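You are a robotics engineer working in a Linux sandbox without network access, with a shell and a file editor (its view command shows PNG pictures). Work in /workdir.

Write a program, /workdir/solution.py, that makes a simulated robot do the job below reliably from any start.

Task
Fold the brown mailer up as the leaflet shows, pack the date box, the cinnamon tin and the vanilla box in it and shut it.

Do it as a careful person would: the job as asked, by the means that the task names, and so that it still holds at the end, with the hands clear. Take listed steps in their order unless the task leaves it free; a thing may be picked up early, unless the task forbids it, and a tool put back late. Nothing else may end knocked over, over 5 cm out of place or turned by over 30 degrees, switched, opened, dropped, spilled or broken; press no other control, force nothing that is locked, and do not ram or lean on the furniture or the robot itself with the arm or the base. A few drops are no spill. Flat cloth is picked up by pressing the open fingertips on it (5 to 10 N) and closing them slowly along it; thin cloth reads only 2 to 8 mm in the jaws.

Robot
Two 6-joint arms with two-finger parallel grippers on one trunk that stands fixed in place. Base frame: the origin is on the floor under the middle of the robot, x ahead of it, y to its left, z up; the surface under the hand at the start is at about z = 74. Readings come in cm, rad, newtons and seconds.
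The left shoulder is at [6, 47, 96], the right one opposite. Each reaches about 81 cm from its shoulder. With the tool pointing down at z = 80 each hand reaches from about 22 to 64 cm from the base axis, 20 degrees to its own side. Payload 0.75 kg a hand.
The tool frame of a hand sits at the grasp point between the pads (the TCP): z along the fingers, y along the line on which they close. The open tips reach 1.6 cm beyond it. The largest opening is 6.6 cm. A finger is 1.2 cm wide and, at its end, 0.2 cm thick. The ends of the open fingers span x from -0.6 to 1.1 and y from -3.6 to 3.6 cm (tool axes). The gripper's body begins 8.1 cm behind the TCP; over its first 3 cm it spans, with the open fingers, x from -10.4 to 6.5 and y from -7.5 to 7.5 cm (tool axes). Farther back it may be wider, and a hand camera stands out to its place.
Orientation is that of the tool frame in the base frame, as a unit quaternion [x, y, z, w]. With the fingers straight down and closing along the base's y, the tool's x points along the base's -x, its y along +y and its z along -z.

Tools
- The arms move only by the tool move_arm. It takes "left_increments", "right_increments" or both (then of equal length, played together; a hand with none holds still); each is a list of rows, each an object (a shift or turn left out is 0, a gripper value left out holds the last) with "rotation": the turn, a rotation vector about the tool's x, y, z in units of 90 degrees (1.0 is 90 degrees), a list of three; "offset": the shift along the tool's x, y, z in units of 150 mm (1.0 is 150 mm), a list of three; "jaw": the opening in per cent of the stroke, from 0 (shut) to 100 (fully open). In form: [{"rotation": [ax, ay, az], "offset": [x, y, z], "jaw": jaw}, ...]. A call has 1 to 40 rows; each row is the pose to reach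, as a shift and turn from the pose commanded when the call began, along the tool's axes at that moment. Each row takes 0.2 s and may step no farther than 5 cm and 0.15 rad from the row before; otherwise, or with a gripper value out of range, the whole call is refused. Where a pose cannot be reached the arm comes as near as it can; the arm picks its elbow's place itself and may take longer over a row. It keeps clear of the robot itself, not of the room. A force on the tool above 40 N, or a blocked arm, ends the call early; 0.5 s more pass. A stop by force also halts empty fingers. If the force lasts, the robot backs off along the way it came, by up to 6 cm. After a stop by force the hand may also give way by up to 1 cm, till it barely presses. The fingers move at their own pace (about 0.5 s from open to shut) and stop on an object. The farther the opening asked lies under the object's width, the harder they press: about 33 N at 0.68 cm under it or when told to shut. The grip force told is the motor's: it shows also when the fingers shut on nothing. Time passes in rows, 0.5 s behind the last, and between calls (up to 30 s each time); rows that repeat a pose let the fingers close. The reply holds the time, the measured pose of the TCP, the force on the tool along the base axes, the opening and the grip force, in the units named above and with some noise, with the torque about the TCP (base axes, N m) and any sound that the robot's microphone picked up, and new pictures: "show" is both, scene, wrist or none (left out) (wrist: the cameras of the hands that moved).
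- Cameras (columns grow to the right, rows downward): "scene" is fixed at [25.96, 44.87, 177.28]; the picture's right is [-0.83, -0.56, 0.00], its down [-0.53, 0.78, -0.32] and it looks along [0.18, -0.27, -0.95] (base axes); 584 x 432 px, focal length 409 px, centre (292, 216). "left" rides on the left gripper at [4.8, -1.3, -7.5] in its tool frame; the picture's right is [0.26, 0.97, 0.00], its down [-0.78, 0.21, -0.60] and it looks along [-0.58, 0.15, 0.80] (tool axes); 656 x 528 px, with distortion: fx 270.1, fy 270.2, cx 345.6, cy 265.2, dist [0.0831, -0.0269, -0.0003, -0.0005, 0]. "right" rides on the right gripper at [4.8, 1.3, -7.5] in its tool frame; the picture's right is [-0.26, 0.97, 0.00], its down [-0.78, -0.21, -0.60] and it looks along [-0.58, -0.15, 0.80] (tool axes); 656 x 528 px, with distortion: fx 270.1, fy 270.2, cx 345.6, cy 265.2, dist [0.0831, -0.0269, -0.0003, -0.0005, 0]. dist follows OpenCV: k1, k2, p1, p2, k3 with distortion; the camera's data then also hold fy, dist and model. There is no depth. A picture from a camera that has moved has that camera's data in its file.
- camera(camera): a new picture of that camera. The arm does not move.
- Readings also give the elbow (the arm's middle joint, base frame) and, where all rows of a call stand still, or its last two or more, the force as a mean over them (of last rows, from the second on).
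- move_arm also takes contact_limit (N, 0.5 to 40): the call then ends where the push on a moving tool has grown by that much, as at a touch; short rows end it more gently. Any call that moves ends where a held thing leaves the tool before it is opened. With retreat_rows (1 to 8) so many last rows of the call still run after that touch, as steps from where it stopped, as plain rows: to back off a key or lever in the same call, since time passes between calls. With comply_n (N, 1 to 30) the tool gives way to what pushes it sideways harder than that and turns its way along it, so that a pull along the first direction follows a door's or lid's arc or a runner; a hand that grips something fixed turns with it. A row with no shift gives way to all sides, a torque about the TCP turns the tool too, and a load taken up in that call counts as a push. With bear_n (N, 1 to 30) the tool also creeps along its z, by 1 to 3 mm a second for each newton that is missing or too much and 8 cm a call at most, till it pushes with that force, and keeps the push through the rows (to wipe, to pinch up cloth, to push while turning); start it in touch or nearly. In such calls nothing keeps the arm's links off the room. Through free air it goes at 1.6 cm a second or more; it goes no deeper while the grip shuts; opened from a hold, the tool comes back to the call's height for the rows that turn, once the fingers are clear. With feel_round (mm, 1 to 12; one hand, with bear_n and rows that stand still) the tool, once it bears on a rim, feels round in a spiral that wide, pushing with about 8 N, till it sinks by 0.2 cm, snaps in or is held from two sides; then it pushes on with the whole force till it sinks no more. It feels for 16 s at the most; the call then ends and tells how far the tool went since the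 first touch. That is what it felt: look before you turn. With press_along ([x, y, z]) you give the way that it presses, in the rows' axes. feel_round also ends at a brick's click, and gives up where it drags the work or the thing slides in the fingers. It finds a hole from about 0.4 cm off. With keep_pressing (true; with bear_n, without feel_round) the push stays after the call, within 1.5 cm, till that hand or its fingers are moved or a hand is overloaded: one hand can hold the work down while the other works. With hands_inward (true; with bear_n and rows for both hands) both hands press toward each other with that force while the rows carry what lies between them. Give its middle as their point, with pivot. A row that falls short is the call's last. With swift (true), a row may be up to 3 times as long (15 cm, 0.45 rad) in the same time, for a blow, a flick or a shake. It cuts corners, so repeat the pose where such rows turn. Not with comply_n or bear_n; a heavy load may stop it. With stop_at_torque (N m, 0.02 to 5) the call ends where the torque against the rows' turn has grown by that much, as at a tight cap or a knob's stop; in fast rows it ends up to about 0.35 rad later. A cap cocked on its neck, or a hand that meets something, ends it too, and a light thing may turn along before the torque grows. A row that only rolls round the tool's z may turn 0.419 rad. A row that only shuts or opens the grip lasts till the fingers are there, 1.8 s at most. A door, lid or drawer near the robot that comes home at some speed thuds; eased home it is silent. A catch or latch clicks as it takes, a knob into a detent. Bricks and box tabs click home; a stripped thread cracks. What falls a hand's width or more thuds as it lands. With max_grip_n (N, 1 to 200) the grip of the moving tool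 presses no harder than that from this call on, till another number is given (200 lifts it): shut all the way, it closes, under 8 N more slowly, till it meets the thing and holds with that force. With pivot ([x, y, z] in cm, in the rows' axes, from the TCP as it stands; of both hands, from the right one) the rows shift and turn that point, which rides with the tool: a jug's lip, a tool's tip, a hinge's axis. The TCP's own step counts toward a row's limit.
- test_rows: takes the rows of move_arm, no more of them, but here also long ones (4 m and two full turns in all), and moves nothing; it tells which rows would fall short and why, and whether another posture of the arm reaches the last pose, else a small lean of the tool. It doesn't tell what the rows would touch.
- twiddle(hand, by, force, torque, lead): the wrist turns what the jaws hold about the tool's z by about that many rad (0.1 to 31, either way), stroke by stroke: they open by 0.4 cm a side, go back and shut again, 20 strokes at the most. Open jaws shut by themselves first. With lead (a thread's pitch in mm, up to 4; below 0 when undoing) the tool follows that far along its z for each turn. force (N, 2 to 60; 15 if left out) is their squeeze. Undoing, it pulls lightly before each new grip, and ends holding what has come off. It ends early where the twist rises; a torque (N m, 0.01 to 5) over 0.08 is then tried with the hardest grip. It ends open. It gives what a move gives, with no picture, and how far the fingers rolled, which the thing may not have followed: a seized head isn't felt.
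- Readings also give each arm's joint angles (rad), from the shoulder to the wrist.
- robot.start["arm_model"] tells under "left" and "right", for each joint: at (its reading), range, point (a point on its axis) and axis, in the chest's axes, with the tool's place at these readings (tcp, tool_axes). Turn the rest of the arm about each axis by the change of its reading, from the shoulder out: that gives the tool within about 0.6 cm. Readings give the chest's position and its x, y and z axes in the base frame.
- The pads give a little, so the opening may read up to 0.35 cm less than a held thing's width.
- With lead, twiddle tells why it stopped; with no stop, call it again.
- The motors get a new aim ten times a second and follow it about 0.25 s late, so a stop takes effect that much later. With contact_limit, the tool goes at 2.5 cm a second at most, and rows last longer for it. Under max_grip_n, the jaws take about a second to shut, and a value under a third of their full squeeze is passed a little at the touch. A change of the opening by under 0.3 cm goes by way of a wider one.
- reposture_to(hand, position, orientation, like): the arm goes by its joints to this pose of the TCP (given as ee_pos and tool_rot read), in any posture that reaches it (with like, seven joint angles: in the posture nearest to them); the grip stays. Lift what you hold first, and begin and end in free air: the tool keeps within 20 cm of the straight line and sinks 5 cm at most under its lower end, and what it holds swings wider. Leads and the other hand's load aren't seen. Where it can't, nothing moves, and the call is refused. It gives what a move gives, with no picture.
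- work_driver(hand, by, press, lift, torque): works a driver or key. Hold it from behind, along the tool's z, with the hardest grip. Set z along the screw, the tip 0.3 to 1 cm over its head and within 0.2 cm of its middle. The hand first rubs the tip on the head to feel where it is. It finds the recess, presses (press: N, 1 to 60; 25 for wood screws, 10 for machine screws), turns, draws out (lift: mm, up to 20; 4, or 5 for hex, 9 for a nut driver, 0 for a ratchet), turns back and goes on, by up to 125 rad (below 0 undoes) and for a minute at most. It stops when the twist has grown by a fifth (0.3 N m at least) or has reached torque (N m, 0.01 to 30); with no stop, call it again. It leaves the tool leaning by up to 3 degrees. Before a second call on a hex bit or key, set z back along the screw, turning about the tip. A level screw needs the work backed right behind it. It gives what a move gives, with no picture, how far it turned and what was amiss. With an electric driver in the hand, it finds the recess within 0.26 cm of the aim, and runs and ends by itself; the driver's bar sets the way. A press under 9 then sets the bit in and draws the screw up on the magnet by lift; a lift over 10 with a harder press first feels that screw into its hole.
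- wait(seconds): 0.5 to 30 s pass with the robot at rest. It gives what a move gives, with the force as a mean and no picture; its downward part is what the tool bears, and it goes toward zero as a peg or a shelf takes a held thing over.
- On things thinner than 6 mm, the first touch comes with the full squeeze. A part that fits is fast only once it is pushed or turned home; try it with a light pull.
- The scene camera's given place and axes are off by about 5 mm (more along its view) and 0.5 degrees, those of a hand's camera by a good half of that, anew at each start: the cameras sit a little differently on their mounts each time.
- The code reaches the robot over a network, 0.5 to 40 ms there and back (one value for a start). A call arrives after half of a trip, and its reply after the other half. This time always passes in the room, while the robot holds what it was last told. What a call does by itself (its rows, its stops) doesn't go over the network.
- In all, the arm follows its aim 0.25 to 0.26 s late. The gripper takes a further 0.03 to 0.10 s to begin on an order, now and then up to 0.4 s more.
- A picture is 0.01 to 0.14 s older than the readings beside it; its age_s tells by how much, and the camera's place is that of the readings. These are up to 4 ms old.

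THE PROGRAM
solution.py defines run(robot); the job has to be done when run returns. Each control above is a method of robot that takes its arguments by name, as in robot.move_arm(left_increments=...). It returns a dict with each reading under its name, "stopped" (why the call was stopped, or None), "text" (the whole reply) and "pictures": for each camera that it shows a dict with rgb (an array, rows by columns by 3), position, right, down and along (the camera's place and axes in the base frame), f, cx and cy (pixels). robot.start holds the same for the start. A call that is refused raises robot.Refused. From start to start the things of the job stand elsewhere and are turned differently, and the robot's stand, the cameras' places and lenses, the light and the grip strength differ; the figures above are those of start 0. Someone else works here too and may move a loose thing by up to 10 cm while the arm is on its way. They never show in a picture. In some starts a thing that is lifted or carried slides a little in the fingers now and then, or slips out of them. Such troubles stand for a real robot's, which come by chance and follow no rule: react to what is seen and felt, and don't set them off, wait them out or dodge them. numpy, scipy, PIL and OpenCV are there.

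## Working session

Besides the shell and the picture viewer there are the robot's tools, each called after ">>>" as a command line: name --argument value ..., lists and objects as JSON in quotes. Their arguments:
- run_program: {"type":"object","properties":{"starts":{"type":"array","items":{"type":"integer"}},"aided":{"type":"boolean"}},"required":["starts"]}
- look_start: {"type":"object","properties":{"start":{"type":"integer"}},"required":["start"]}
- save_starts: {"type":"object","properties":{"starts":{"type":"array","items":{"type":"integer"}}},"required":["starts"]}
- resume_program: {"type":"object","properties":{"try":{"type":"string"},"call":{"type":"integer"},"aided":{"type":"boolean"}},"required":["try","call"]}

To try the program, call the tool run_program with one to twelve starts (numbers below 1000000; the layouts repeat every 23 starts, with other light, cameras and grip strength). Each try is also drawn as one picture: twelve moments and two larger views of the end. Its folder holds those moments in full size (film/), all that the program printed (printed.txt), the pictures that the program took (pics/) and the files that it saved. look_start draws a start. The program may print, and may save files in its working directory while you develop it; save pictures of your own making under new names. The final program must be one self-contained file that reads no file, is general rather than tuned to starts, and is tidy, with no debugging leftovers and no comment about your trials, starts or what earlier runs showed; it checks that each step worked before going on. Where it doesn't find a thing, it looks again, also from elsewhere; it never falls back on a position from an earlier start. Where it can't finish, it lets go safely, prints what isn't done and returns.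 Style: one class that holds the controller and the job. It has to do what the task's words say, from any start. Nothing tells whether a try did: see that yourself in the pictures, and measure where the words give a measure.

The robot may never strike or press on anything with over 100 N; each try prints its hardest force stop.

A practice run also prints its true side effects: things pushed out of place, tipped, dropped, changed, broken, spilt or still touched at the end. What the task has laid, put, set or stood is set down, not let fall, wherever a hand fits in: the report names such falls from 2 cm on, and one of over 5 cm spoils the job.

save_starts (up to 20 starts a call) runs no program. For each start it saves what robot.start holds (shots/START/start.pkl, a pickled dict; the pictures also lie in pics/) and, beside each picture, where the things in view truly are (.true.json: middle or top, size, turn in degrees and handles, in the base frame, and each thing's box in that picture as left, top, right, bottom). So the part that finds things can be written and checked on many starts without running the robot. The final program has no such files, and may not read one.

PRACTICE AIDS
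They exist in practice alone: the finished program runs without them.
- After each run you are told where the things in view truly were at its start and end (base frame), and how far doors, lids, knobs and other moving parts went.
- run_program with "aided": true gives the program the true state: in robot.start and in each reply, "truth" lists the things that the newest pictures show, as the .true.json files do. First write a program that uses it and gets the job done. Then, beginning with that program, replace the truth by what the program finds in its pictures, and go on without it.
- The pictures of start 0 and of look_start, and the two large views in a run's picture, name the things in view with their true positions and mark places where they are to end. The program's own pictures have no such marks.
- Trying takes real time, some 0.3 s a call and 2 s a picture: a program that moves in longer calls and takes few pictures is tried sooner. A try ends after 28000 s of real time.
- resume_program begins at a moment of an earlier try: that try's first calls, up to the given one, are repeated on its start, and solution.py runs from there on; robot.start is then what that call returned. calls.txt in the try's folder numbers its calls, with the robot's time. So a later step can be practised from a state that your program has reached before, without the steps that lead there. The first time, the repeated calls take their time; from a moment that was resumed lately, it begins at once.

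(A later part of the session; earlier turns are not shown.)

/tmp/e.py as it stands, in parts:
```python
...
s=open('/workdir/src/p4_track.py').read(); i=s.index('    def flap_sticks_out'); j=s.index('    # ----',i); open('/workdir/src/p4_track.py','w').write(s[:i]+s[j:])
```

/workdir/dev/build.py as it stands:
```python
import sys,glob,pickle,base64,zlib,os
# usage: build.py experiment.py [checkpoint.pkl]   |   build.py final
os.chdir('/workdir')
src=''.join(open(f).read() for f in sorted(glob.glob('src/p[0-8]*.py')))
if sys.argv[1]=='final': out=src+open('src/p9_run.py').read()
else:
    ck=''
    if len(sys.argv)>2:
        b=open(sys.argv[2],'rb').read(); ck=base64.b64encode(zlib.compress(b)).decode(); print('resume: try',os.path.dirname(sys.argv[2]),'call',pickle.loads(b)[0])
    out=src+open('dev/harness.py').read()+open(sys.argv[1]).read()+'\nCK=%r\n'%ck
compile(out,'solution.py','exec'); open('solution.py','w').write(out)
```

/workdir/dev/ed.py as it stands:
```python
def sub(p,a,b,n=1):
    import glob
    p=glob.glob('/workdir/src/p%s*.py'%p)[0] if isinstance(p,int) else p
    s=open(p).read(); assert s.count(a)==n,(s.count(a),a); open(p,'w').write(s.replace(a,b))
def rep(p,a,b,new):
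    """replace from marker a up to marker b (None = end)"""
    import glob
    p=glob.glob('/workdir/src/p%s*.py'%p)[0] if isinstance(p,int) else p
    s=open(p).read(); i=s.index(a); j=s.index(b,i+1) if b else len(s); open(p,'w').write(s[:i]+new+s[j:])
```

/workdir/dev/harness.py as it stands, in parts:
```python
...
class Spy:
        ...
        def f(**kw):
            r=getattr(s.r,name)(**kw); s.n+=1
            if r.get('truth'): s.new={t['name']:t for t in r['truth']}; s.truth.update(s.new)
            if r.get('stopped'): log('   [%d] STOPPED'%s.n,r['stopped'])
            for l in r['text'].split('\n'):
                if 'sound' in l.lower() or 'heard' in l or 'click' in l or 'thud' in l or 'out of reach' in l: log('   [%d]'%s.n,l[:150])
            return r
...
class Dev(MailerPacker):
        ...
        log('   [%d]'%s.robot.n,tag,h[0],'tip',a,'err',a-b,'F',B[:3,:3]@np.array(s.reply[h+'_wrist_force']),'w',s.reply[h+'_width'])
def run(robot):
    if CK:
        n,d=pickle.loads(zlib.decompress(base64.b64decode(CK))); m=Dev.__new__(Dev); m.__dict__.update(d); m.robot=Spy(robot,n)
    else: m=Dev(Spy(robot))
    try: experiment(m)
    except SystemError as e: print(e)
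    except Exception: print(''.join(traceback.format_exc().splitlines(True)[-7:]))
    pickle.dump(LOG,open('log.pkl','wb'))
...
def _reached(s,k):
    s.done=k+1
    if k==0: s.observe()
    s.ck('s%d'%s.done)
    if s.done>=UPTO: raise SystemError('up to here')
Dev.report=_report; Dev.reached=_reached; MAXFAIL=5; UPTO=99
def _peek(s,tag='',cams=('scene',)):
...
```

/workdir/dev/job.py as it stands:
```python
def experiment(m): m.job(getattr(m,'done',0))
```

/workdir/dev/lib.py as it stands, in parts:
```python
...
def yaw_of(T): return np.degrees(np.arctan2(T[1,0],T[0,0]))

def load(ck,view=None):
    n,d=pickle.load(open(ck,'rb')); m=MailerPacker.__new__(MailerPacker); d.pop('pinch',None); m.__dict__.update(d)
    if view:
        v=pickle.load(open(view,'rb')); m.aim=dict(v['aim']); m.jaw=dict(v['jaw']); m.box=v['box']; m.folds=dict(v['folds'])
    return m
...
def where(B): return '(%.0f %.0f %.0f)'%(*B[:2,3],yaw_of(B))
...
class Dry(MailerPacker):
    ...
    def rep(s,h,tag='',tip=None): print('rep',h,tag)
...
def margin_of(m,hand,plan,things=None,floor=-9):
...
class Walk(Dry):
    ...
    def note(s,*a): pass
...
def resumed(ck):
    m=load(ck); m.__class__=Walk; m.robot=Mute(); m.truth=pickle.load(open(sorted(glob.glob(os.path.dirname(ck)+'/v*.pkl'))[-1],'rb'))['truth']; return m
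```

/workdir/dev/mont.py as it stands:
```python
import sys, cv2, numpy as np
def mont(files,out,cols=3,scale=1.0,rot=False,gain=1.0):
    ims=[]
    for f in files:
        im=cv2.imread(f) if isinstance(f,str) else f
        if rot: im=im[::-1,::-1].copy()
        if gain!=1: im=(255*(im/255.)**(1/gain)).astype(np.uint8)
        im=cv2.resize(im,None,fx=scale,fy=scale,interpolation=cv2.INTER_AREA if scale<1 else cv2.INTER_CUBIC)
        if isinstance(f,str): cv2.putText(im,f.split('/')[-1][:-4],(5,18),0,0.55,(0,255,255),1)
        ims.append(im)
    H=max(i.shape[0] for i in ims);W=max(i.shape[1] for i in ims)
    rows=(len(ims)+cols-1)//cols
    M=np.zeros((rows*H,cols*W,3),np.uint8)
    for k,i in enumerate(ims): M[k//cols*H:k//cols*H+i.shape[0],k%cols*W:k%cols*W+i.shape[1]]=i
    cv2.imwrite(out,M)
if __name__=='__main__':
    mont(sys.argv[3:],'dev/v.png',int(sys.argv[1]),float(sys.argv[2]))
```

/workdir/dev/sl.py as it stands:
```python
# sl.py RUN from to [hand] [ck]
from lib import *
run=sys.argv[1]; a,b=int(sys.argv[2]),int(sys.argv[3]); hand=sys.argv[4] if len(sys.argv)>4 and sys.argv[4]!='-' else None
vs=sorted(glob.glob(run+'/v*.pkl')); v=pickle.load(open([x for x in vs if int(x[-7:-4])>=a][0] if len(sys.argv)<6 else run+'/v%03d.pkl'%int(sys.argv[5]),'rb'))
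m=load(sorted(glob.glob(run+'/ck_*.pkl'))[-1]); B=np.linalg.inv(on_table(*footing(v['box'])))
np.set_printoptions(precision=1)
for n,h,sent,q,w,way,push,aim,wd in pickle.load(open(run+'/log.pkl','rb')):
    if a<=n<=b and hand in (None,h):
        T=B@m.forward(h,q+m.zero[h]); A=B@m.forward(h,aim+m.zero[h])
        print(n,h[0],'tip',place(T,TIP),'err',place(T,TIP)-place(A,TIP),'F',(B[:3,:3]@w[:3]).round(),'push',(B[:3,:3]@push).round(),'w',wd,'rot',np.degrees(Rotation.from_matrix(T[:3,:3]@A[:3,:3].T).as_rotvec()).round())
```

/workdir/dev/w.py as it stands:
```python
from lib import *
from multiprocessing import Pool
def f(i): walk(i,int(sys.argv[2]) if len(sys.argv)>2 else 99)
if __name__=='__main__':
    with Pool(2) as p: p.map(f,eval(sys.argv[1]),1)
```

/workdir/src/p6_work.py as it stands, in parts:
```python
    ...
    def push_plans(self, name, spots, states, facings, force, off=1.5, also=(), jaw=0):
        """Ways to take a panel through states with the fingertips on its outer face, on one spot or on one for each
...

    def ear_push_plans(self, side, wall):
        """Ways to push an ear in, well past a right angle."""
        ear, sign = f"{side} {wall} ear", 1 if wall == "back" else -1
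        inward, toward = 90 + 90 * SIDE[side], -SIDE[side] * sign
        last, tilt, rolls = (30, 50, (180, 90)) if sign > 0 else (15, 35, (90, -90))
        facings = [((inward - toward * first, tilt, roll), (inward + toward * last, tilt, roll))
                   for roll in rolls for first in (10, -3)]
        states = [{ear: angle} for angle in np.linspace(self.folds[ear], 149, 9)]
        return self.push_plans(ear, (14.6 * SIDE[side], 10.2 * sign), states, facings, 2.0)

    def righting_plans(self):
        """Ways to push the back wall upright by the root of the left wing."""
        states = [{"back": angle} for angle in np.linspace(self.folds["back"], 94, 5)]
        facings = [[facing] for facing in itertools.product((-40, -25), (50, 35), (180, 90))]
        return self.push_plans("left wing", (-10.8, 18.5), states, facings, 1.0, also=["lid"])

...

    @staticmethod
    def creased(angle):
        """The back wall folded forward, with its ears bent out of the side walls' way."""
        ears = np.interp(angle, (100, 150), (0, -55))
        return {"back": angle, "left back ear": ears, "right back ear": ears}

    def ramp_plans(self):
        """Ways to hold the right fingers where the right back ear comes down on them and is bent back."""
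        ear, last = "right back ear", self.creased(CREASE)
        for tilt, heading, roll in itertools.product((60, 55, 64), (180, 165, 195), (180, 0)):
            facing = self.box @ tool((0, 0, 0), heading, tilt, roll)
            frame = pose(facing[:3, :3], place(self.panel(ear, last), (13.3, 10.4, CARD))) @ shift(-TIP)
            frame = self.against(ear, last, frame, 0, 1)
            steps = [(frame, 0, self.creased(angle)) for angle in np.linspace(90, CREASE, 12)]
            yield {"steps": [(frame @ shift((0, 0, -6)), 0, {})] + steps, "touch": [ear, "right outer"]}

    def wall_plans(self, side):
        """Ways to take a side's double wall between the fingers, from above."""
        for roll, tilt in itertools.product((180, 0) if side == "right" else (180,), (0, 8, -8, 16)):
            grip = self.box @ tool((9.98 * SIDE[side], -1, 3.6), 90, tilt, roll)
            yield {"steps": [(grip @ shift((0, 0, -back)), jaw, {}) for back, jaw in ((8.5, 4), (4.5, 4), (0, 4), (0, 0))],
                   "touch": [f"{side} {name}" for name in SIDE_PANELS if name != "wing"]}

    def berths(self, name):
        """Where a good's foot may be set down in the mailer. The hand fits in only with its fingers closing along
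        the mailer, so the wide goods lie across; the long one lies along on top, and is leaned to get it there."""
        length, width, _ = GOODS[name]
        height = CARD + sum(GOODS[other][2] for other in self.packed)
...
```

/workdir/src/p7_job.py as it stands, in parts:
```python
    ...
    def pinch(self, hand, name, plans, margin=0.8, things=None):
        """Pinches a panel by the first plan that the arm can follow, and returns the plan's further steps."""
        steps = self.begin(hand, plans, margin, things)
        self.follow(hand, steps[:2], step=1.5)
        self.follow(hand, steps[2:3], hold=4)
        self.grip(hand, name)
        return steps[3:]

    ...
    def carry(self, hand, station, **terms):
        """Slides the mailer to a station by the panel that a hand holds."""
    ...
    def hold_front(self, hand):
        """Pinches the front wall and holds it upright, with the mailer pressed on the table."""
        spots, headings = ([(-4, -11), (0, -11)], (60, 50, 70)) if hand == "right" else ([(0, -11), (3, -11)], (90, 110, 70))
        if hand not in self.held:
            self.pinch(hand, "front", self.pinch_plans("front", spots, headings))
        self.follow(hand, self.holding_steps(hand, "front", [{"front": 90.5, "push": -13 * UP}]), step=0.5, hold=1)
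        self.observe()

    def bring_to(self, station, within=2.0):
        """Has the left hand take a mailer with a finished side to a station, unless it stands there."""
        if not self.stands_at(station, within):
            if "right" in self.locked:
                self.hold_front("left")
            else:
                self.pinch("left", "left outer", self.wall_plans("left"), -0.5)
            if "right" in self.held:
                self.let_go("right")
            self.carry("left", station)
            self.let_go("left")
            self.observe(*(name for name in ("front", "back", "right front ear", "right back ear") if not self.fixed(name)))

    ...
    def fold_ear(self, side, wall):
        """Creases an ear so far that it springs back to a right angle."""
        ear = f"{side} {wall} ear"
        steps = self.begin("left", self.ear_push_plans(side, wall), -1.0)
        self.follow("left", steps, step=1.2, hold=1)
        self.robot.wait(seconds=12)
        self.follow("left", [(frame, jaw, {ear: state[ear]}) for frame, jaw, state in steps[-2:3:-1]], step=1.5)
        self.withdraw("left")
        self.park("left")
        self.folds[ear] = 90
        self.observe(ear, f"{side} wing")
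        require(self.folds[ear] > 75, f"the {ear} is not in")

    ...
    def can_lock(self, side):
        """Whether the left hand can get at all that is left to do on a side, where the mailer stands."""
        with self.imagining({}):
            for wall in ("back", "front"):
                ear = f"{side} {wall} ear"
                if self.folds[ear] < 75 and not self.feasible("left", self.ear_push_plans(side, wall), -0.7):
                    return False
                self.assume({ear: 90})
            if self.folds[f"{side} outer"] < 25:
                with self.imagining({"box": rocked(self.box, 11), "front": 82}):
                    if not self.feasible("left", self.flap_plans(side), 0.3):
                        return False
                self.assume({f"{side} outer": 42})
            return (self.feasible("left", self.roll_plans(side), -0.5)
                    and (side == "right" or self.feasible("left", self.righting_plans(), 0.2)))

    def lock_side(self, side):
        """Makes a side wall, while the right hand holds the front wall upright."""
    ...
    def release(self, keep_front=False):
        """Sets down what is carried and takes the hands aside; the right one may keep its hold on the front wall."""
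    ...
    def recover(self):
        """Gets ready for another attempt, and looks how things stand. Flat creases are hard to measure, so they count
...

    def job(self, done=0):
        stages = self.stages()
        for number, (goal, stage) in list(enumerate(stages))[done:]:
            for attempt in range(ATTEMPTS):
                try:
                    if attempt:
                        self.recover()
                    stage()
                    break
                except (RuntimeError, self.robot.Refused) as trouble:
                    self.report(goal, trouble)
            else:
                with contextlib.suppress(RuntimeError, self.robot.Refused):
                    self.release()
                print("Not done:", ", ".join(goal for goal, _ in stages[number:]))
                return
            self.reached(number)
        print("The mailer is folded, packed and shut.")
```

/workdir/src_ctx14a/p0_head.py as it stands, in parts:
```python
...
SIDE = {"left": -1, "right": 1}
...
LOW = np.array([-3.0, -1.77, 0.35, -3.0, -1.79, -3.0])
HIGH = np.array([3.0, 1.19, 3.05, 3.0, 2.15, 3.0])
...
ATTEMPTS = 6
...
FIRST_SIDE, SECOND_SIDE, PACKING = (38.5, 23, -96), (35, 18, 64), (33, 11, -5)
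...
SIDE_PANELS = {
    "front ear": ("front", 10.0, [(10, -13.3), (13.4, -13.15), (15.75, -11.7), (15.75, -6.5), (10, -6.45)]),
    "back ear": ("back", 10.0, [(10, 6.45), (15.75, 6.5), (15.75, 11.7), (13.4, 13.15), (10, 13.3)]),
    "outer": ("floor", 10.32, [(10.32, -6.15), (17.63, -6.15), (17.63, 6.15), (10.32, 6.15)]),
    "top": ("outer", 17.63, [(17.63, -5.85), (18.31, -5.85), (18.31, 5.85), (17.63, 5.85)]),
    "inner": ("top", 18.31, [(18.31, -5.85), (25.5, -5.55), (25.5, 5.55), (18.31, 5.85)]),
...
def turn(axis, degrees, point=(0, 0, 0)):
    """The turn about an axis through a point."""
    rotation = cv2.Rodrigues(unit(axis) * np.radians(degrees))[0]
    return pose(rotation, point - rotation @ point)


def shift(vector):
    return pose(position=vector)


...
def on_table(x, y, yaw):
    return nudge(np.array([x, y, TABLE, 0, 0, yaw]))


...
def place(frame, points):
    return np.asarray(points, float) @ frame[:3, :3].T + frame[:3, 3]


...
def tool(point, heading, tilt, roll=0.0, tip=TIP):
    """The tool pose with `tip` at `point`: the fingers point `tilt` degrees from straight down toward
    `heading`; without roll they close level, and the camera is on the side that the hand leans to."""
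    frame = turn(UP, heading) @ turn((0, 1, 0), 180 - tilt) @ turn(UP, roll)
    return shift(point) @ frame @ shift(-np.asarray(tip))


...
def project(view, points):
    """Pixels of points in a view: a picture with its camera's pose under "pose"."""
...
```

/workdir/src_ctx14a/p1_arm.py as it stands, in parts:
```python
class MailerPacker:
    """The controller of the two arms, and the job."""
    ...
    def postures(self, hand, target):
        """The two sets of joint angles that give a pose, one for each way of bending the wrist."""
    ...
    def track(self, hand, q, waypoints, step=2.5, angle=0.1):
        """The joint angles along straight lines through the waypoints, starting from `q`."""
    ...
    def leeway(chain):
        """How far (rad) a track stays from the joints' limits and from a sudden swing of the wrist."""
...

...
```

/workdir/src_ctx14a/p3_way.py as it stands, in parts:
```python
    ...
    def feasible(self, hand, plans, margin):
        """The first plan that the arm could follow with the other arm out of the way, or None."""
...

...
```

```bash
cd /workdir/dev; cat > t.py <<'EOF'
from lib import *
m=resumed('../runs/063_start23/ck_s3.pkl'); print(where(m.box))
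for p in m.wall_plans('left'):
    path=[s[0] for s in p['steps']]
    for q in m.postures('left',path[0]): ch=m.track('left',q,path,99,9)[1:]; print(ch[0],ch[-1],m.leeway(ch).round(2))
print(LOW,HIGH)
def plans(m,roll,tilt,lean,v):
    grip=m.box@turn((0,1,0),lean,(-9.98,v,3.6))@tool((-9.98,v,3.6),90,tilt,roll)
    return {"steps":[(grip@shift((0,0,-back)),jaw,{}) for back,jaw in ((8.5,4),(4.5,4),(0,4),(0,0))],"touch":[f"left {n}" for n in SIDE_PANELS if n!='wing']}
for yaw in (-90,-96,-100,-104,-108):
  for x,y in ((36,28),(38,23),(40,19),(34,23)):
    m.box=on_table(x,y,np.radians(yaw))
    print(x,y,yaw,' '.join('%d/%d:%.1f(%.2f)'%(r,t,*margin_of(m,'left',plans(m,r,t,0,-1),m.clutter)) for r,t in ((180,0),(180,16),(180,28),(0,0),(0,16),(0,28),(0,40))))
EOF
OMP_NUM_THREADS=1 python3 t.py
```

```text
(37 28 -104)
[ 0.26  0.09  2.11 -0.    0.94 -3.12] [ 0.26  0.3   2.18 -0.    0.66 -3.12] -0.12
[ 0.26  0.09  2.11  3.14 -0.94  0.03] [ 0.26  0.3   2.18  3.14 -0.66  0.03] -0.14
[ 0.27 -0.02  2.27 -0.01  0.75 -3.11] [ 0.27  0.24  2.3  -0.01  0.46 -3.11] -0.11
[ 0.27 -0.02  2.27  3.14 -0.75  0.03] [ 0.27  0.24  2.3   3.13 -0.46  0.04] -0.14
[ 0.26  0.21  1.95  0.    1.12 -3.12] [ 0.26  0.37  2.06  0.    0.85 -3.12] -0.12
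[ 0.26  0.21  1.95 -3.14 -1.12  0.02] [ 0.26  0.37  2.06 -3.14 -0.85  0.02] -0.14
[ 0.27 -0.12  2.42 -0.02  0.56 -3.09] [ 0.27  0.2   2.41 -0.03  0.25 -3.08] -0.09
[ 0.27 -0.12  2.42  3.12 -0.56  0.05] [ 0.27  0.2   2.41  3.11 -0.25  0.06] -0.12
[-3.   -1.77  0.35 -3.   -1.79 -3.  ] [3.   1.19 3.05 3.   2.15 3.  ]
36 28 -90 180/0:1.4(0.16) 180/16:2.0(0.43) 180/28:-9.0(-0.13) 0/0:-1.8(0.54) 0/16:0.5(0.52) 0/28:-9.0(-0.12) 0/40:-16.8(0.16)
38 23 -90 180/0:1.4(0.29) 180/16:2.0(0.54) 180/28:-2.4(0.21) 0/0:-1.8(0.56) 0/16:0.5(0.54) 0/28:0.1(0.24) 0/40:-5.3(0.34)
40 19 -90 180/0:1.4(0.36) 180/16:2.0(0.55) 180/28:0.7(0.40) 0/0:-1.8(0.57) 0/16:0.5(0.56) 0/28:1.0(0.42) 0/40:-0.3(0.43)
34 23 -90 180/0:1.4(0.34) 180/16:-2.4(0.52) 180/28:-2.4(0.17) 0/0:-1.8(0.54) 0/16:0.5(0.52) 0/28:-2.4(0.18) 0/40:-5.5(0.28)
36 28 -96 180/0:1.4(0.05) 180/16:2.0(0.21) 180/28:-9.0(-0.45) 0/0:-1.8(0.55) 0/16:0.5(0.52) 0/28:-9.0(-0.47) 0/40:-14.5(0.11)
38 23 -96 180/0:1.4(0.17) 180/16:2.0(0.41) 180/28:-7.5(0.06) 0/0:-1.8(0.56) 0/16:0.5(0.54) 0/28:1.0(0.10) 0/40:-5.0(0.27)
40 19 -96 180/0:1.4(0.24) 180/16:2.0(0.50) 180/28:0.7(0.33) 0/0:-1.8(0.57) 0/16:0.5(0.56) 0/28:1.0(0.36) 0/40:-0.3(0.38)
34 23 -96 180/0:1.4(0.22) 180/16:2.0(0.52) 180/28:-9.0(0.02) 0/0:-1.8(0.55) 0/16:0.5(0.52) 0/28:-4.0(0.04) 0/40:-15.7(0.23)
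36 28 -100 180/0:-9.0(-0.03) 180/16:2.0(0.07) 180/28:-9.0(-0.85) 0/0:-1.8(0.55) 0/16:0.5(0.52) 0/28:-9.0(-0.81) 0/40:-10.6(0.18)
38 23 -100 180/0:1.4(0.09) 180/16:2.0(0.27) 180/28:-9.0(-0.11) 0/0:-1.8(0.56) 0/16:0.5(0.54) 0/28:-9.0(-0.04) 0/40:-0.3(0.25)
40 19 -100 180/0:1.4(0.16) 180/16:2.0(0.38) 180/28:0.7(0.26) 0/0:-1.8(0.57) 0/16:0.5(0.56) 0/28:1.0(0.31) 0/40:-0.3(0.34)
34 23 -100 180/0:1.4(0.14) 180/16:2.0(0.38) 180/28:-9.0(-0.13) 0/0:-1.8(0.55) 0/16:0.5(0.53) 0/28:-9.0(-0.11) 0/40:-14.8(0.19)
36 28 -104 180/0:-9.0(-0.10) 180/16:-9.0(-0.07) 180/28:-9.0(-0.31) 0/0:-1.8(0.55) 0/16:0.5(0.53) 0/28:1.0(0.07) 0/40:-7.4(0.20)
38 23 -104 180/0:-9.0(0.01) 180/16:2.0(0.14) 180/28:-9.0(-0.39) 0/0:-1.8(0.57) 0/16:0.5(0.54) 0/28:-9.0(-0.27) 0/40:-0.3(0.26)
40 19 -104 180/0:1.4(0.09) 180/16:2.0(0.25) 180/28:0.7(0.19) 0/0:-1.8(0.58) 0/16:0.5(0.56) 0/28:1.0(0.27) 0/40:-0.3(0.31)
34 23 -104 180/0:1.4(0.06) 180/16:2.0(0.24) 180/28:-9.0(-0.35) 0/0:-1.8(0.55) 0/16:0.5(0.53) 0/28:-9.0(-0.34) 0/40:-10.1(0.16)
36 28 -108 180/0:-9.0(-0.11) 180/16:-9.0(-0.07) 180/28:-9.0(-0.32) 0/0:-1.8(0.56) 0/16:0.5(0.53) 0/28:1.0(0.08) 0/40:-4.7(0.22)
38 23 -108 180/0:-9.0(-0.06) 180/16:-9.0(0.00) 180/28:-9.0(-1.02) 0/0:-1.8(0.57) 0/16:0.5(0.55) 0/28:-9.0(-0.60) 0/40:-0.3(0.34)
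40 19 -108 180/0:-9.0(0.01) 180/16:2.0(0.12) 180/28:0.7(0.13) 0/0:-1.8(0.58) 0/16:0.5(0.56) 0/28:1.0(0.26) 0/40:-0.3(0.30)
34 23 -108 180/0:-9.0(-0.01) 180/16:2.0(0.10) 180/28:-9.0(-0.73) 0/0:-1.8(0.56) 0/16:0.5(0.53) 0/28:-9.0(-0.75) 0/40:-6.1(0.22)
```

```bash
cd /workdir/dev; cat show.py | head -30; cat > t.py <<'EOF'
from lib import *
import cv2
ims=[]
R='../runs/063_start50'
for n in (206,228,244,270):
    d=pickle.load(open(f'{R}/v{n:03d}.pkl','rb')); v=d['view']; c=project(v,place(d['box'],(-10,0,4))).astype(int)
    ims.append(cv2.resize(v['rgb'][c[1]-55:c[1]+45,c[0]-50:c[0]+50],None,fx=4,fy=4,interpolation=cv2.INTER_CUBIC)); T=d['truth']
    print(n,' '.join('%s=%.0f'%(k[13:],T[k]['now']) for k in sorted(d['new']) if 'now' in T[k] and k.startswith('brown') and 'right' not in k))
cv2.imwrite('v.png',np.hstack(ims)[...,::-1])
EOF
OMP_NUM_THREADS=1 python3 t.py; python3 sl.py ../runs/063_start50 206 223 left
```

```text
# show.py RUN calls... [crop l t r b] [scale]
import sys,pickle,numpy as np,cv2
def show(run,calls,crop=None,k=1,cols=3,out='/workdir/dev/v.png',gain=1.0):
    ims=[]
    for c in calls:
        d=pickle.load(open(f'{run}/v{c:03d}.pkl','rb')); im=d['view']['rgb']
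        if crop: im=im[crop[1]:crop[3],crop[0]:crop[2]]
        im=cv2.resize(np.clip(im*gain,0,255).astype(np.uint8),None,fx=k,fy=k,interpolation=cv2.INTER_CUBIC).copy()
        cv2.putText(im,str(c),(4,16),0,0.55,(255,255,0),2); ims.append(im)
    H=max(i.shape[0] for i in ims); W=max(i.shape[1] for i in ims)
    ims=[np.pad(i,((0,H-i.shape[0]),(0,W-i.shape[1]),(0,0))) for i in ims]
    while len(ims)%cols and len(ims)>cols: ims.append(ims[0]*0)
    cv2.imwrite(out,np.vstack([np.hstack(ims[i:i+cols]) for i in range(0,len(ims),cols)])[...,::-1])
if __name__=='__main__':
    a=sys.argv
    show(a[1],[int(x) for x in a[2].split(',')],eval(a[3]) if len(a)>3 else None,float(a[4]) if len(a)>4 else 1,int(a[5]) if len(a)>5 else 3)
206 back wall=92 front wall=90 left back ear=88 left front ear=92 lid=1
228 back wall=81 front wall=90 left front ear=90 left inner wall=74 lid=-2
244 back wall=86 front wall=90 left front ear=90 left inner wall=80 lid=1
270 back wall=82 front wall=89 left front ear=90 left inner wall=74 lid=-1
207 l tip [-39.8 -10.9  26. ] err [-0.1 -0.1 -0. ] F [-1.  2. -0.] push [0. 0. 0.] w 0.0 rot [-0.  0. -0.]
210 l tip [-15.3  -1.8  12.6] err [ 0.2 -0.   0. ] F [-2. -2.  0.] push [2. 0. 0.] w 6.58 rot [ 0.  0. -0.]
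211 l tip [-8.9 -1.4  4.8] err [0.3 0.3 0.4] F [1. 0. 7.] push [0. 0. 0.] w 4.45 rot [ 1. -1.  0.]
212 l tip [-9.1 -1.4  4.6] err [0.6 0.3 1.1] F [-0. -7. 21.] push [0. 0. 0.] w 3.14 rot [ 1. -1.  0.]
213 l tip [-9.1 -1.4  4.6] err [0.9 0.3 1. ] F [ 1. -4. 18.] push [0. 0. 0.] w 3.08 rot [ 1. -1.  0.]
214 l tip [-9.2 -1.4  4.8] err [1.1 0.4 1.1] F [ 4. -4. 15.] push [0. 0. 0.] w 2.87 rot [ 1. -1. -1.]
215 l tip [-9.5 -1.4  4.6] err [0.8 0.4 1. ] F [ 0. -8. 19.] push [0. 0. 0.] w 2.55 rot [ 1. -2.  1.]
216 l tip [-9.7 -1.3  4.5] err [0.6 0.5 0.9] F [-3. -8. 18.] push [0. 0. 0.] w 2.4 rot [ 1. -1.  1.]
217 l tip [-10.   -1.3   4.3] err [0.4 0.4 0.9] F [-3. -8. 18.] push [0. 0. 0.] w 2.37 rot [ 1. -1.  1.]
218 l tip [-9.6 -1.3  4.4] err [0.7 0.5 0.9] F [ 2. -2. 12.] push [0. 0. 0.] w 2.67 rot [ 1. -1.  0.]
219 l tip [-9.6 -1.3  4.6] err [0.7 0.5 1. ] F [ 2. -2. 14.] push [0. 0. 0.] w 2.12 rot [ 2. -1. -1.]
220 l tip [-9.8 -1.3  4.5] err [0.5 0.5 1. ] F [ 1. -3. 14.] push [0. 0. 0.] w 1.7 rot [ 1. -1. -0.]
221 l tip [-10.2  -1.3   4.3] err [0.1 0.5 0.8] F [-4. -7. 18.] push [0. 0. 0.] w 1.78 rot [ 1. -1.  1.]
222 l tip [-10.1  -1.2   4.2] err [0.2 0.5 0.6] F [1. 3. 7.] push [0. 0. 0.] w 0.81 rot [ 1. -0. -1.]
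223 l tip [-10.1  -1.2   4.2] err [0.2 0.5 0.6] F [1. 3. 7.] push [0. 0. 0.] w 0.8 rot [ 1. -0. -1.]
```

View /workdir/dev/v.png

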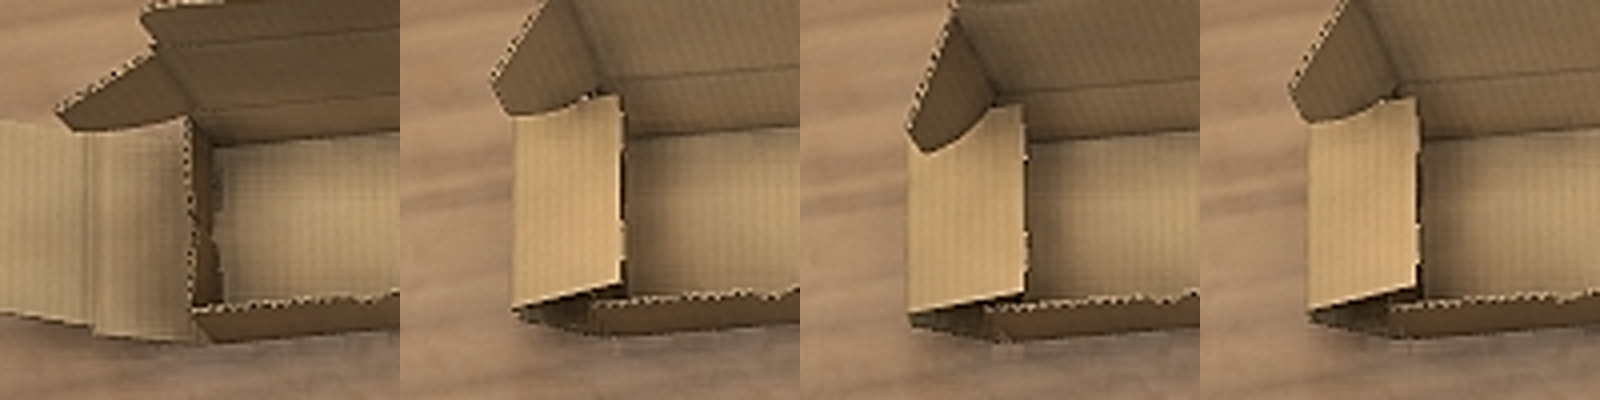

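```bash
cd /workdir/dev; cat > x.py <<'EOF'
from ed import *
rep(6,'    def ear_push_plans','    def righting_plans','''    def ear_push_plans(self, side, wall):
        """Ways to push an ear in, well past a right angle, with the hand's camera turned away from the wing."""
        ear, sign = f"{side} {wall} ear", 1 if wall == "back" else -1
        inward, toward = 90 + 90 * SIDE[side], -SIDE[side] * sign
        tilts, last, roll = ((50, 54), 30, 180) if sign > 0 else ((35, 35), 15, -90 * SIDE[side])
        facings = [((inward + toward * first, tilts[0], roll), (inward + toward * last, tilts[1], roll))
                   for first in (-10, 3, 14, 25)]
        states = [{ear: angle} for angle in np.linspace(self.folds[ear], 149, 9)]
        return self.push_plans(ear, (14.6 * SIDE[side], 10.2 * sign), states, facings, 2.0)

''')
sub(7,'self.ear_push_plans(side, wall), -1.0)','self.ear_push_plans(side, wall), -0.4)')
sub(7,'self.ear_push_plans(side, wall), -0.7)','self.ear_push_plans(side, wall), 0)')
sub(7,'''                self.pinch("left", "left outer", self.wall_plans("left"), -0.5)
''','''                self.hold_wall()
''')
sub(7,'''    def bring_to(self''','''    def hold_wall(self):
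        """Has the left hand take the finished left wall. If it cannot, the right hand first turns the mailer."""
        def reachable():
            return self.feasible("left", self.wall_plans("left"), 0)

        if not reachable():
            self.hold_front("right")
            self.carry("right", FIRST_SIDE, usable=reachable)
            self.hold_front("right")
        self.pinch("left", "left outer", self.wall_plans("left"), -0.5)

    def bring_to(self''')
rep(7,'    def job(self',None,'''    @staticmethod
    def report(goal, trouble):
        print(f"Trouble in getting {goal}: {trouble}")

    def achieve(self, goal, stage):
        """Works at a stage until it has come off, and tells whether it has."""
        for attempt in range(ATTEMPTS):
            try:
                if attempt:
                    self.recover()
                stage()
                return True
            except (RuntimeError, self.robot.Refused) as trouble:
                self.report(goal, trouble)
        return False

    def job(self):
        stages = self.stages()
        while stages and self.achieve(*stages[0]):
            del stages[0]
        if stages:
            with contextlib.suppress(RuntimeError, self.robot.Refused):
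                self.release()
            print("Not done:", ", ".join(goal for goal, _ in stages))
        else:
            print("The mailer is folded, packed and shut.")
''')
sub('harness.py','''Dev.report=_report; Dev.reached=_reached;''','''def _achieve(s,goal,stage):
    k=getattr(s,'done',0); ok=MailerPacker.achieve(s,goal,stage)
    if ok: _reached(s,k)
    return ok
Dev.achieve=_achieve; Dev.stages=lambda s:MailerPacker.stages(s)[getattr(s,'done',0):]
Dev.report=_report;''')
sub('build.py',"out=src+open('src/p9_run.py').read()","out=''.join(l for l in src.splitlines(True) if 'self.note(' not in l)+open('src/p9_run.py').read()")
open('../src/p9_run.py','w').write('\n\ndef run(robot):\n    MailerPacker(robot).job()\n')
open('job.py','w').write("def experiment(m):\n    m.job(); m.peek('end')\n")
EOF
python3 x.py; cat > t.py <<'EOF'
from lib import *
m=resumed('../runs/063_start23/ck_s3.pkl'); print(where(m.box),m.held); t=time.time(); m.lock_side('right'); print(where(m.box),m.stands[FIRST_SIDE][:2,3],yaw_of(m.stands[FIRST_SIDE]),time.time()-t)
EOF
OMP_NUM_THREADS=1 python3 t.py; time OMP_NUM_THREADS=1 python3 w.py "range(23)"
```

```text
(37 28 -104) {'right': 'front'}
(35 18 64) [36.5 29. ] -96.0 2.017441511154175
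 0 (35 30 -91) | (36 28 -106) 1s | (36 29 -96) 4s | (35 18 64) 2s | 4 0s | 5 1s | (33 12 -5) 1s | 7 1s | 8 0s | 9 1s
 1 (35 20 -80) | (36 23 -100) 1s | (38 23 -96) 5s | (35 20 64) 6s | 4 0s | 5 1s | (33 11 -5) 1s | 7 0s | 8 0s | 9 1s
 2 (40 23 -66) | (36 23 -100) 1s | (38 23 -96) 5s | (35 20 64) 7s | 4 0s | 5 1s | (33 11 -5) 1s | 7 1s | 8 0s | 9 1s
 3 (28 23 -86) | (36 23 -100) 1s | (38 20 -90) 12s | (35 16 64) 8s | 4 0s | 5 1s | (33 11 -5) 1s | 7 1s | 8 0s | 9 1s
 5 (36 29 -66) | (36 23 -106) 2s | (38 27 -96) 4s | (35 20 64) 5s | 4 0s | 5 1s | (33 11 -5) 1s | 7 0s | 8 1s | 9 1s
 4 (31 14 -74) | (36 20 -100) 2s | (38 20 -96) 9s | (35 15 70) 16s | 4 0s | 5 0s | (33 11 -5) 1s | 7 1s | 8 0s | 9 1s
 7 (27 32 -93) | (36 29 -100) 2s | (38 29 -96) 3s | (35 18 64) 1s | 4 0s | 5 1s | (33 11 -5) 1s | 7 0s | 8 0s | 9 1s
 6 (40 24 -69) | (36 23 -100) 1s | (38 23 -96) 3s | (35 20 64) 5s | 4 0s | 5 1s | (33 11 -5) 1s | 7 0s | 8 1s | 9 1s
 9 (38 32 -92) | (36 27 -94) 1s | (38 27 -96) 3s | (35 20 64) 5s | 4 0s | 5 1s | (33 11 -5) 1s | 7 1s | 8 0s | 9 1s
 8 (32 18 -90) | (36 23 -100) 1s | (38 23 -96) 4s | (35 20 64) 6s | 4 0s | 5 1s | (33 11 -5) 1s | 7 1s | 8 0s | 9 1s
10 (44 27 -57) | (36 23 -100) 3s | (38 23 -96) 3s | (35 20 64) 6s | 4 0s | 5 1s | (33 11 -5) 1s | 7 0s | 8 1s | 9 1s
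11 (32 25 -60) | (36 25 -100) 1s | (38 24 -90) 7s | (35 20 64) 5s | 4 0s | 5 1s | (33 11 -5) 1s | 7 1s | 8 0s | 9 1s
12 (34 25 -87) | (36 24 -100) 1s | (38 23 -96) 4s | (35 20 64) 6s | 4 0s | 5 1s | (33 11 -5) 1s | 7 0s | 8 1s | 9 1s
13 (38 11 -59) | (36 23 -100) 2s | (38 23 -96) 4s | (35 20 64) 6s | 4 0s | 5 1s | (33 11 -5) 1s | 7 0s | 8 1s | 9 1s
14 (34 20 -79) | (36 23 -100) 1s | (38 23 -96) 4s | (35 20 64) 6s | 4 1s | 5 1s | (33 11 -5) 1s | 7 1s | 8 0s | 9 1s
15 (44 28 -32) | (36 24 -100) 6s | (38 24 -96) 3s | (35 20 64) 6s | 4 0s | 5 1s | (33 11 -5) 1s | 7 1s | 8 0s | 9 1s
16 (34 32 -114) | (36 24 -106) 3s | (36 27 -102) 3s | (35 18 64) 3s | 4 1s | 5 1s | (33 12 -5) 1s | 7 1s | 8 0s | 9 1s
17 (38 22 -66) | (36 23 -100) 1s | (38 23 -96) 5s | (35 20 64) 7s | 4 0s | 5 1s | (33 11 -5) 1s | 7 1s | 8 0s | 9 1s
18 (34 29 -57) | (36 23 -100) 2s | (38 23 -96) 5s | (35 20 64) 7s | 4 0s | 5 1s | (33 11 -5) 1s | 7 1s | 8 1s | 9 2s
19 (38 29 -90) | (36 26 -106) 2s | (38 26 -96) 2s | (35 20 64) 6s | 4 0s | 5 1s | (33 11 -5) 1s | 7 0s | 8 0s | 9 1s
20 (41 30 -54) | (36 23 -100) 4s | (38 23 -96) 4s | (35 20 64) 10s | 4 1s | 5 1s | (33 11 -5) 2s | 7 1s | 8 0s | 9 1s
21 (50 31 6) | (36 26 -106) 3s | (38 27 -96) 6s | (35 20 64) 10s | 4 1s | 5 1s | (33 11 -5) 1s | 7 1s | 8 1s | 9 2s
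22 (33 22 -86) | (36 23 -100) 2s | (38 23 -96) 7s | (35 20 64) 8s | 4 0s | 5 1s | (33 11 -5) 2s | 7 1s | 8 1s | 9 1s
real	3m30.431s
user	6m36.472s
sys	0m0.563s
```

```bash
cd /workdir; python3 dev/build.py dev/job.py
```

```text
(no output)
```

>>> run_program --starts '[69,70,71,72,73,75,76,77,78,79,80,82]' --aided true

```text
start 69: the program ran to its end; ended at 472 s after 271 calls; force stops 4, the hardest at 55 N; side effects: kit box front is still touched; kit box left roll is still touched; kit box left inner is still touched; picture: runs/070_start69/film.png
truly, at the start (base frame, cm): brown mailer middle [35.3, 30.4, 74.1], turned -91.0 degrees; date box middle [36.7, -4.6, 76.4], turned -166.0 degrees; brown mailer inside top [35.7, 30.4, 74.3], turned -91.0 degrees; cinnamon tin middle [39.3, -12.7, 76.4], turned -162.0 degrees; vanilla box middle [41.6, -20.0, 76.4], turned -159.0 degrees; brown mailer back wall middle [45.2, 30.3, 74.1], turned to -0.0 degrees (shut 90.0, open 0.0); brown mailer right back ear middle [44.8, 17.5, 74.1], turned to 0.0 degrees (shut 90.0, open 0.0); brown mailer right outer wall middle [35.2, 16.4, 74.1], turned to 0.0 degrees (shut 90.0, open 0.0); brown mailer lid middle [54.8, 30.1, 74.1], turned to -0.0 degrees (shut 90.0, open 0.0); brown mailer right lid wing middle [54.6, 18.2, 74.1], turned to 0.0 degrees (shut 90.0, open 0.0); brown mailer right wall top middle [35.1, 12.4, 74.1], turned to 0.0 degrees (shut 90.0, open 0.0); brown mailer front wall middle [25.6, 30.5, 74.1], turned to 0.0 degrees (shut 90.0, open 0.0); brown mailer left back ear middle [45.2, 43.0, 74.1], turned to 0.0 degrees (shut 90.0, open 0.0); brown mailer right front ear middle [25.5, 17.8, 74.1], turned to -0.0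 degrees (shut 90.0, open 0.0); brown mailer right inner wall middle [35.1, 8.5, 74.1], turned to 0.0 degrees (shut 90.0, open 0.0); brown mailer left outer wall middle [35.5, 44.4, 74.1], turned to 0.0 degrees (shut 90.0, open 0.0)
truly, at the end (base frame, cm): brown mailer middle [37.8, 27.6, 74.2], turned -107.0 degrees; date box middle [36.7, -4.6, 76.4], turned -166.0 degrees; brown mailer inside top [38.2, 27.5, 74.3], turned -107.0 degrees; cinnamon tin middle [39.3, -12.7, 76.4], turned -162.0 degrees; vanilla box middle [41.6, -20.0, 76.4], turned -159.0 degrees; brown mailer left inner wall middle [40.5, 36.6, 81.3], turned to 91.6 degrees (shut 90.0, open 0.0); brown mailer left wall top middle [41.6, 40.1, 81.3], turned to 24.5 degrees (shut 90.0, open 0.0); brown mailer right front ear middle [28.1, 17.2, 77.7], turned to -0.8 degrees (shut 90.0, open 0.0); brown mailer left front ear middle [36.9, 37.3, 77.7], turned to 111.0 degrees (shut 90.0, open 0.0); brown mailer left outer wall middle [41.2, 38.8, 77.6], turned to 68.1 degrees (shut 90.0, open 0.0); brown mailer left back ear middle [43.7, 35.4, 77.6], turned to 107.7 degrees (shut 90.0, open 0.0); brown mailer left lid wing middle [46.5, 37.5, 87.4], turned to 5.7 degrees (shut 90.0, open 0.0); brown mailer front wall middle [31.9, 29.4, 77.8], turned to 88.9 degrees (shut 90.0, open 0.0); brown mailer right outer wall middle [33.8, 14.2, 74.2], turned to 0.1 degrees (shut 90.0, open 0.0); brown mailer right wall top middle [32.6, 10.4, 74.2], turned to 1.0 degrees (shut 90.0, open 0.0); brown mailer lid middle [43.3, 26.0, 87.4], turned to 1.2 degrees (shut 90.0, open 0.0)
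truly, parts that move: brown mailer back wall turns from 90 (shut) to 0 (open) degrees: -0 at the start, -0.5 to 92.2 on the way, 90.6 at the end; brown mailer right back ear turns from 90 (shut) to 0 (open) degrees: 0 at the start, -72.1 to 1.4 on the way, -18.5 at the end; brown mailer right outer wall turns from 90 (shut) to 0 (open) degrees: 0 at the start, -5.8 to 4 on the way, 0.1 at the end; brown mailer lid turns from 90 (shut) to 0 (open) degrees: -0 at the start, -1.2 to 3.6 on the way, 1.2 at the end; brown mailer right lid wing turns from 90 (shut) to 0 (open) degrees: 0 at the start, 0 to 1.4 on the way, 0.9 at the end; brown mailer right wall top turns from 90 (shut) to 0 (open) degrees: 0 at the start, -1.2 to 3.3 on the way, 1 at the end; brown mailer front wall turns from 90 (shut) to 0 (open) degrees: 0 at the start, 0 to 91.7 on the way, 88.9 at the end; brown mailer left back ear turns from 90 (shut) to 0 (open) degrees: 0 at the start, -65.6 to 154.3 on the way, 107.7 at the end
!! [219] t=382 the left wall locked: the left wall is not locked (lock_side>roll_side)
!! [240] t=421 the left wall locked: stopped in row 5 (left hand): the force on the tool passed its limit at 54 N (the readings (lock_side>roll_side)
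!! [250] t=438 the left wall locked: stopped in row 5 (left hand): the force on the tool passed its limit at 44 N (the readings (lock_side>roll_side)
!! [261] t=456 the left wall locked: stopped in row 6 (left hand): the force on the tool passed its limit at 55 N (the readings (lock_side>roll_side)
!! [271] t=472 the left wall locked: stopped in row 5 (left hand): the force on the tool passed its limit at 46 N (the readings (lock_side>roll_side)
enough

start 70: the program ran to its end; ended at 500 s after 300 calls; force stops 3, the hardest at 49 N; side effects: kit box front is still touched; picture: runs/070_start70/film.png
truly, at the start (base frame, cm): brown mailer middle [34.6, 19.7, 74.1], turned -80.0 degrees; date box middle [52.7, -15.7, 76.4], turned 149.0 degrees; brown mailer inside top [35.0, 19.8, 74.3], turned -80.0 degrees; cinnamon tin middle [48.8, -23.3, 76.4], turned 153.0 degrees; vanilla box middle [45.2, -30.1, 76.4], turned 156.0 degrees; brown mailer right inner wall middle [38.5, -1.8, 74.1], turned to 0.0 degrees (shut 90.0, open 0.0); brown mailer right outer wall middle [37.1, 6.0, 74.1], turned to -0.0 degrees (shut 90.0, open 0.0); brown mailer front wall middle [25.0, 18.0, 74.1], turned to 0.0 degrees (shut 90.0, open 0.0); brown mailer right front ear middle [27.4, 5.4, 74.1], turned to -0.0 degrees (shut 90.0, open 0.0); brown mailer right wall top middle [37.8, 2.0, 74.1], turned to 0.0 degrees (shut 90.0, open 0.0); brown mailer back wall middle [44.2, 21.5, 74.1], turned to -0.0 degrees (shut 90.0, open 0.0); brown mailer right back ear middle [46.4, 8.9, 74.1], turned to 0.0 degrees (shut 90.0, open 0.0); goods board middle [49.0, -22.8, 74.8], turned 152.0 degrees; brown mailer left front ear middle [22.8, 30.5, 74.1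], turned to -0.0 degrees (shut 90.0, open 0.0); brown mailer left outer wall middle [32.1, 33.5, 74.1], turned to 0.0 degrees (shut 90.0, open 0.0); brown mailer left back ear middle [41.8, 34.0, 74.1], turned to 0.0 degrees (shut 90.0, open 0.0)
truly, at the end (base frame, cm): brown mailer middle [38.8, 23.3, 74.2], turned -95.0 degrees; date box middle [52.7, -15.7, 76.4], turned 149.0 degrees; brown mailer inside top [39.2, 23.3, 74.3], turned -95.0 degrees; cinnamon tin middle [48.8, -23.3, 76.4], turned 153.0 degrees; vanilla box middle [45.2, -30.1, 76.4], turned 156.0 degrees; brown mailer right front ear middle [31.6, 11.1, 77.7], turned to 1.4 degrees (shut 90.0, open 0.0); brown mailer right outer wall middle [37.6, 9.3, 74.2], turned to 0.7 degrees (shut 90.0, open 0.0); brown mailer front wall middle [32.6, 23.8, 77.8], turned to 89.4 degrees (shut 90.0, open 0.0); brown mailer right wall top middle [37.2, 5.4, 74.2], turned to 0.9 degrees (shut 90.0, open 0.0); brown mailer right back ear middle [44.8, 10.1, 77.6], turned to -18.2 degrees (shut 90.0, open 0.0); brown mailer right inner wall middle [36.9, 1.5, 74.3], turned to 0.0 degrees (shut 90.0, open 0.0); brown mailer right lid wing middle [44.5, 10.8, 87.4], turned to 0.8 degrees (shut 90.0, open 0.0); brown mailer back wall middle [45.1, 22.7, 77.8], turned to 87.8 degrees (shut 90.0, open 0.0); brown mailer lid middle [45.5, 22.7, 87.5], turned to -1.2 degrees (shut 90.0, open 0.0); brown mailer left front ear middle [36.3, 33.6, 77.7], turned to 88.9 degrees (shut 90.0, open 0.0); brown mailer left back ear middle [43.2, 33.0, 77.8], turned to 87.7 degrees (shut 90.0, open 0.0)
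truly, parts that move: brown mailer right inner wall turns from 90 (shut) to 0 (open) degrees: 0 at the start, -0.9 to 0.3 on the way, 0 at the end; brown mailer right outer wall turns from 90 (shut) to 0 (open) degrees: -0 at the start, -5.3 to 1.6 on the way, 0.7 at the end; brown mailer front wall turns from 90 (shut) to 0 (open) degrees: 0 at the start, 0 to 90.1 on the way, 89.4 at the end; brown mailer right front ear turns from 90 (shut) to 0 (open) degrees: -0 at the start, -0 to 1.5 on the way, 1.4 at the end; brown mailer right wall top turns from 90 (shut) to 0 (open) degrees: 0 at the start, -1.2 to 1.4 on the way, 0.9 at the end; brown mailer back wall turns from 90 (shut) to 0 (open) degrees: -0 at the start, -0.1 to 93.3 on the way, 87.8 at the end; brown mailer right back ear turns from 90 (shut) to 0 (open) degrees: 0 at the start, -72.5 to 1.3 on the way, -18.2 at the end; brown mailer left front ear turns from 90 (shut) to 0 (open) degrees: -0 at the start, -0 to 159.1 on the way, 88.9 at the end
!! [230] t=385 the left wall locked: the left wall is not locked (lock_side>roll_side)
!! [250] t=424 the left wall locked: stopped in row 7 (left hand): the force on the tool passed its limit at 49 N (the readings (lock_side>roll_side)
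!! [260] t=441 the left wall locked: stopped in row 7 (left hand): the force on the tool passed its limit at 45 N (the readings (lock_side>roll_side)
!! [270] t=458 the left wall locked: stopped in row 8 (left hand): the force on the tool passed its limit at 40 N (the readings (lock_side>roll_side)
!! [300] t=500 the left wall locked: the left wall is not locked (lock_side>roll_side)
enough

start 71: the program ran to its end; ended at 321 s after 218 calls; force stops 1, the hardest at 40 N; side effects: kit box left back ear is still touched; picture: runs/070_start71/film.png
truly, at the start (base frame, cm): brown mailer middle [39.7, 22.7, 74.1], turned -66.0 degrees; date box middle [41.9, -26.5, 76.4], turned -86.0 degrees; brown mailer inside top [40.1, 22.8, 74.3], turned -66.0 degrees; cinnamon tin middle [50.4, -25.3, 76.4], turned -82.0 degrees; vanilla box middle [58.0, -24.3, 76.4], turned -79.0 degrees; brown mailer front wall middle [30.8, 18.6, 74.1], turned to 0.0 degrees (shut 90.0, open 0.0); brown mailer right front ear middle [36.2, 7.0, 74.1], turned to -0.0 degrees (shut 90.0, open 0.0); brown mailer right outer wall middle [45.5, 9.9, 74.1], turned to 0.0 degrees (shut 90.0, open 0.0); brown mailer back wall middle [48.7, 26.7, 74.1], turned to -0.0 degrees (shut 90.0, open 0.0); brown mailer right wall top middle [47.2, 6.3, 74.1], turned to 0.0 degrees (shut 90.0, open 0.0); brown mailer left front ear middle [25.6, 30.3, 74.1], turned to -0.0 degrees (shut 90.0, open 0.0); brown mailer right back ear middle [53.8, 15.1, 74.1], turned to 0.0 degrees (shut 90.0, open 0.0); brown mailer left outer wall middle [33.9, 35.4, 74.1], turned to 0.0 degrees (shut 90.0, open 0.0); brown mailer right inner wall middle [48.8, 2.7, 74.1], turned to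 0.0 degrees (shut 90.0, open 0.0); brown mailer left back ear middle [43.2, 38.3, 74.1], turned to 0.0 degrees (shut 90.0, open 0.0); goods board middle [49.9, -25.4, 74.8], turned -82.0 degrees
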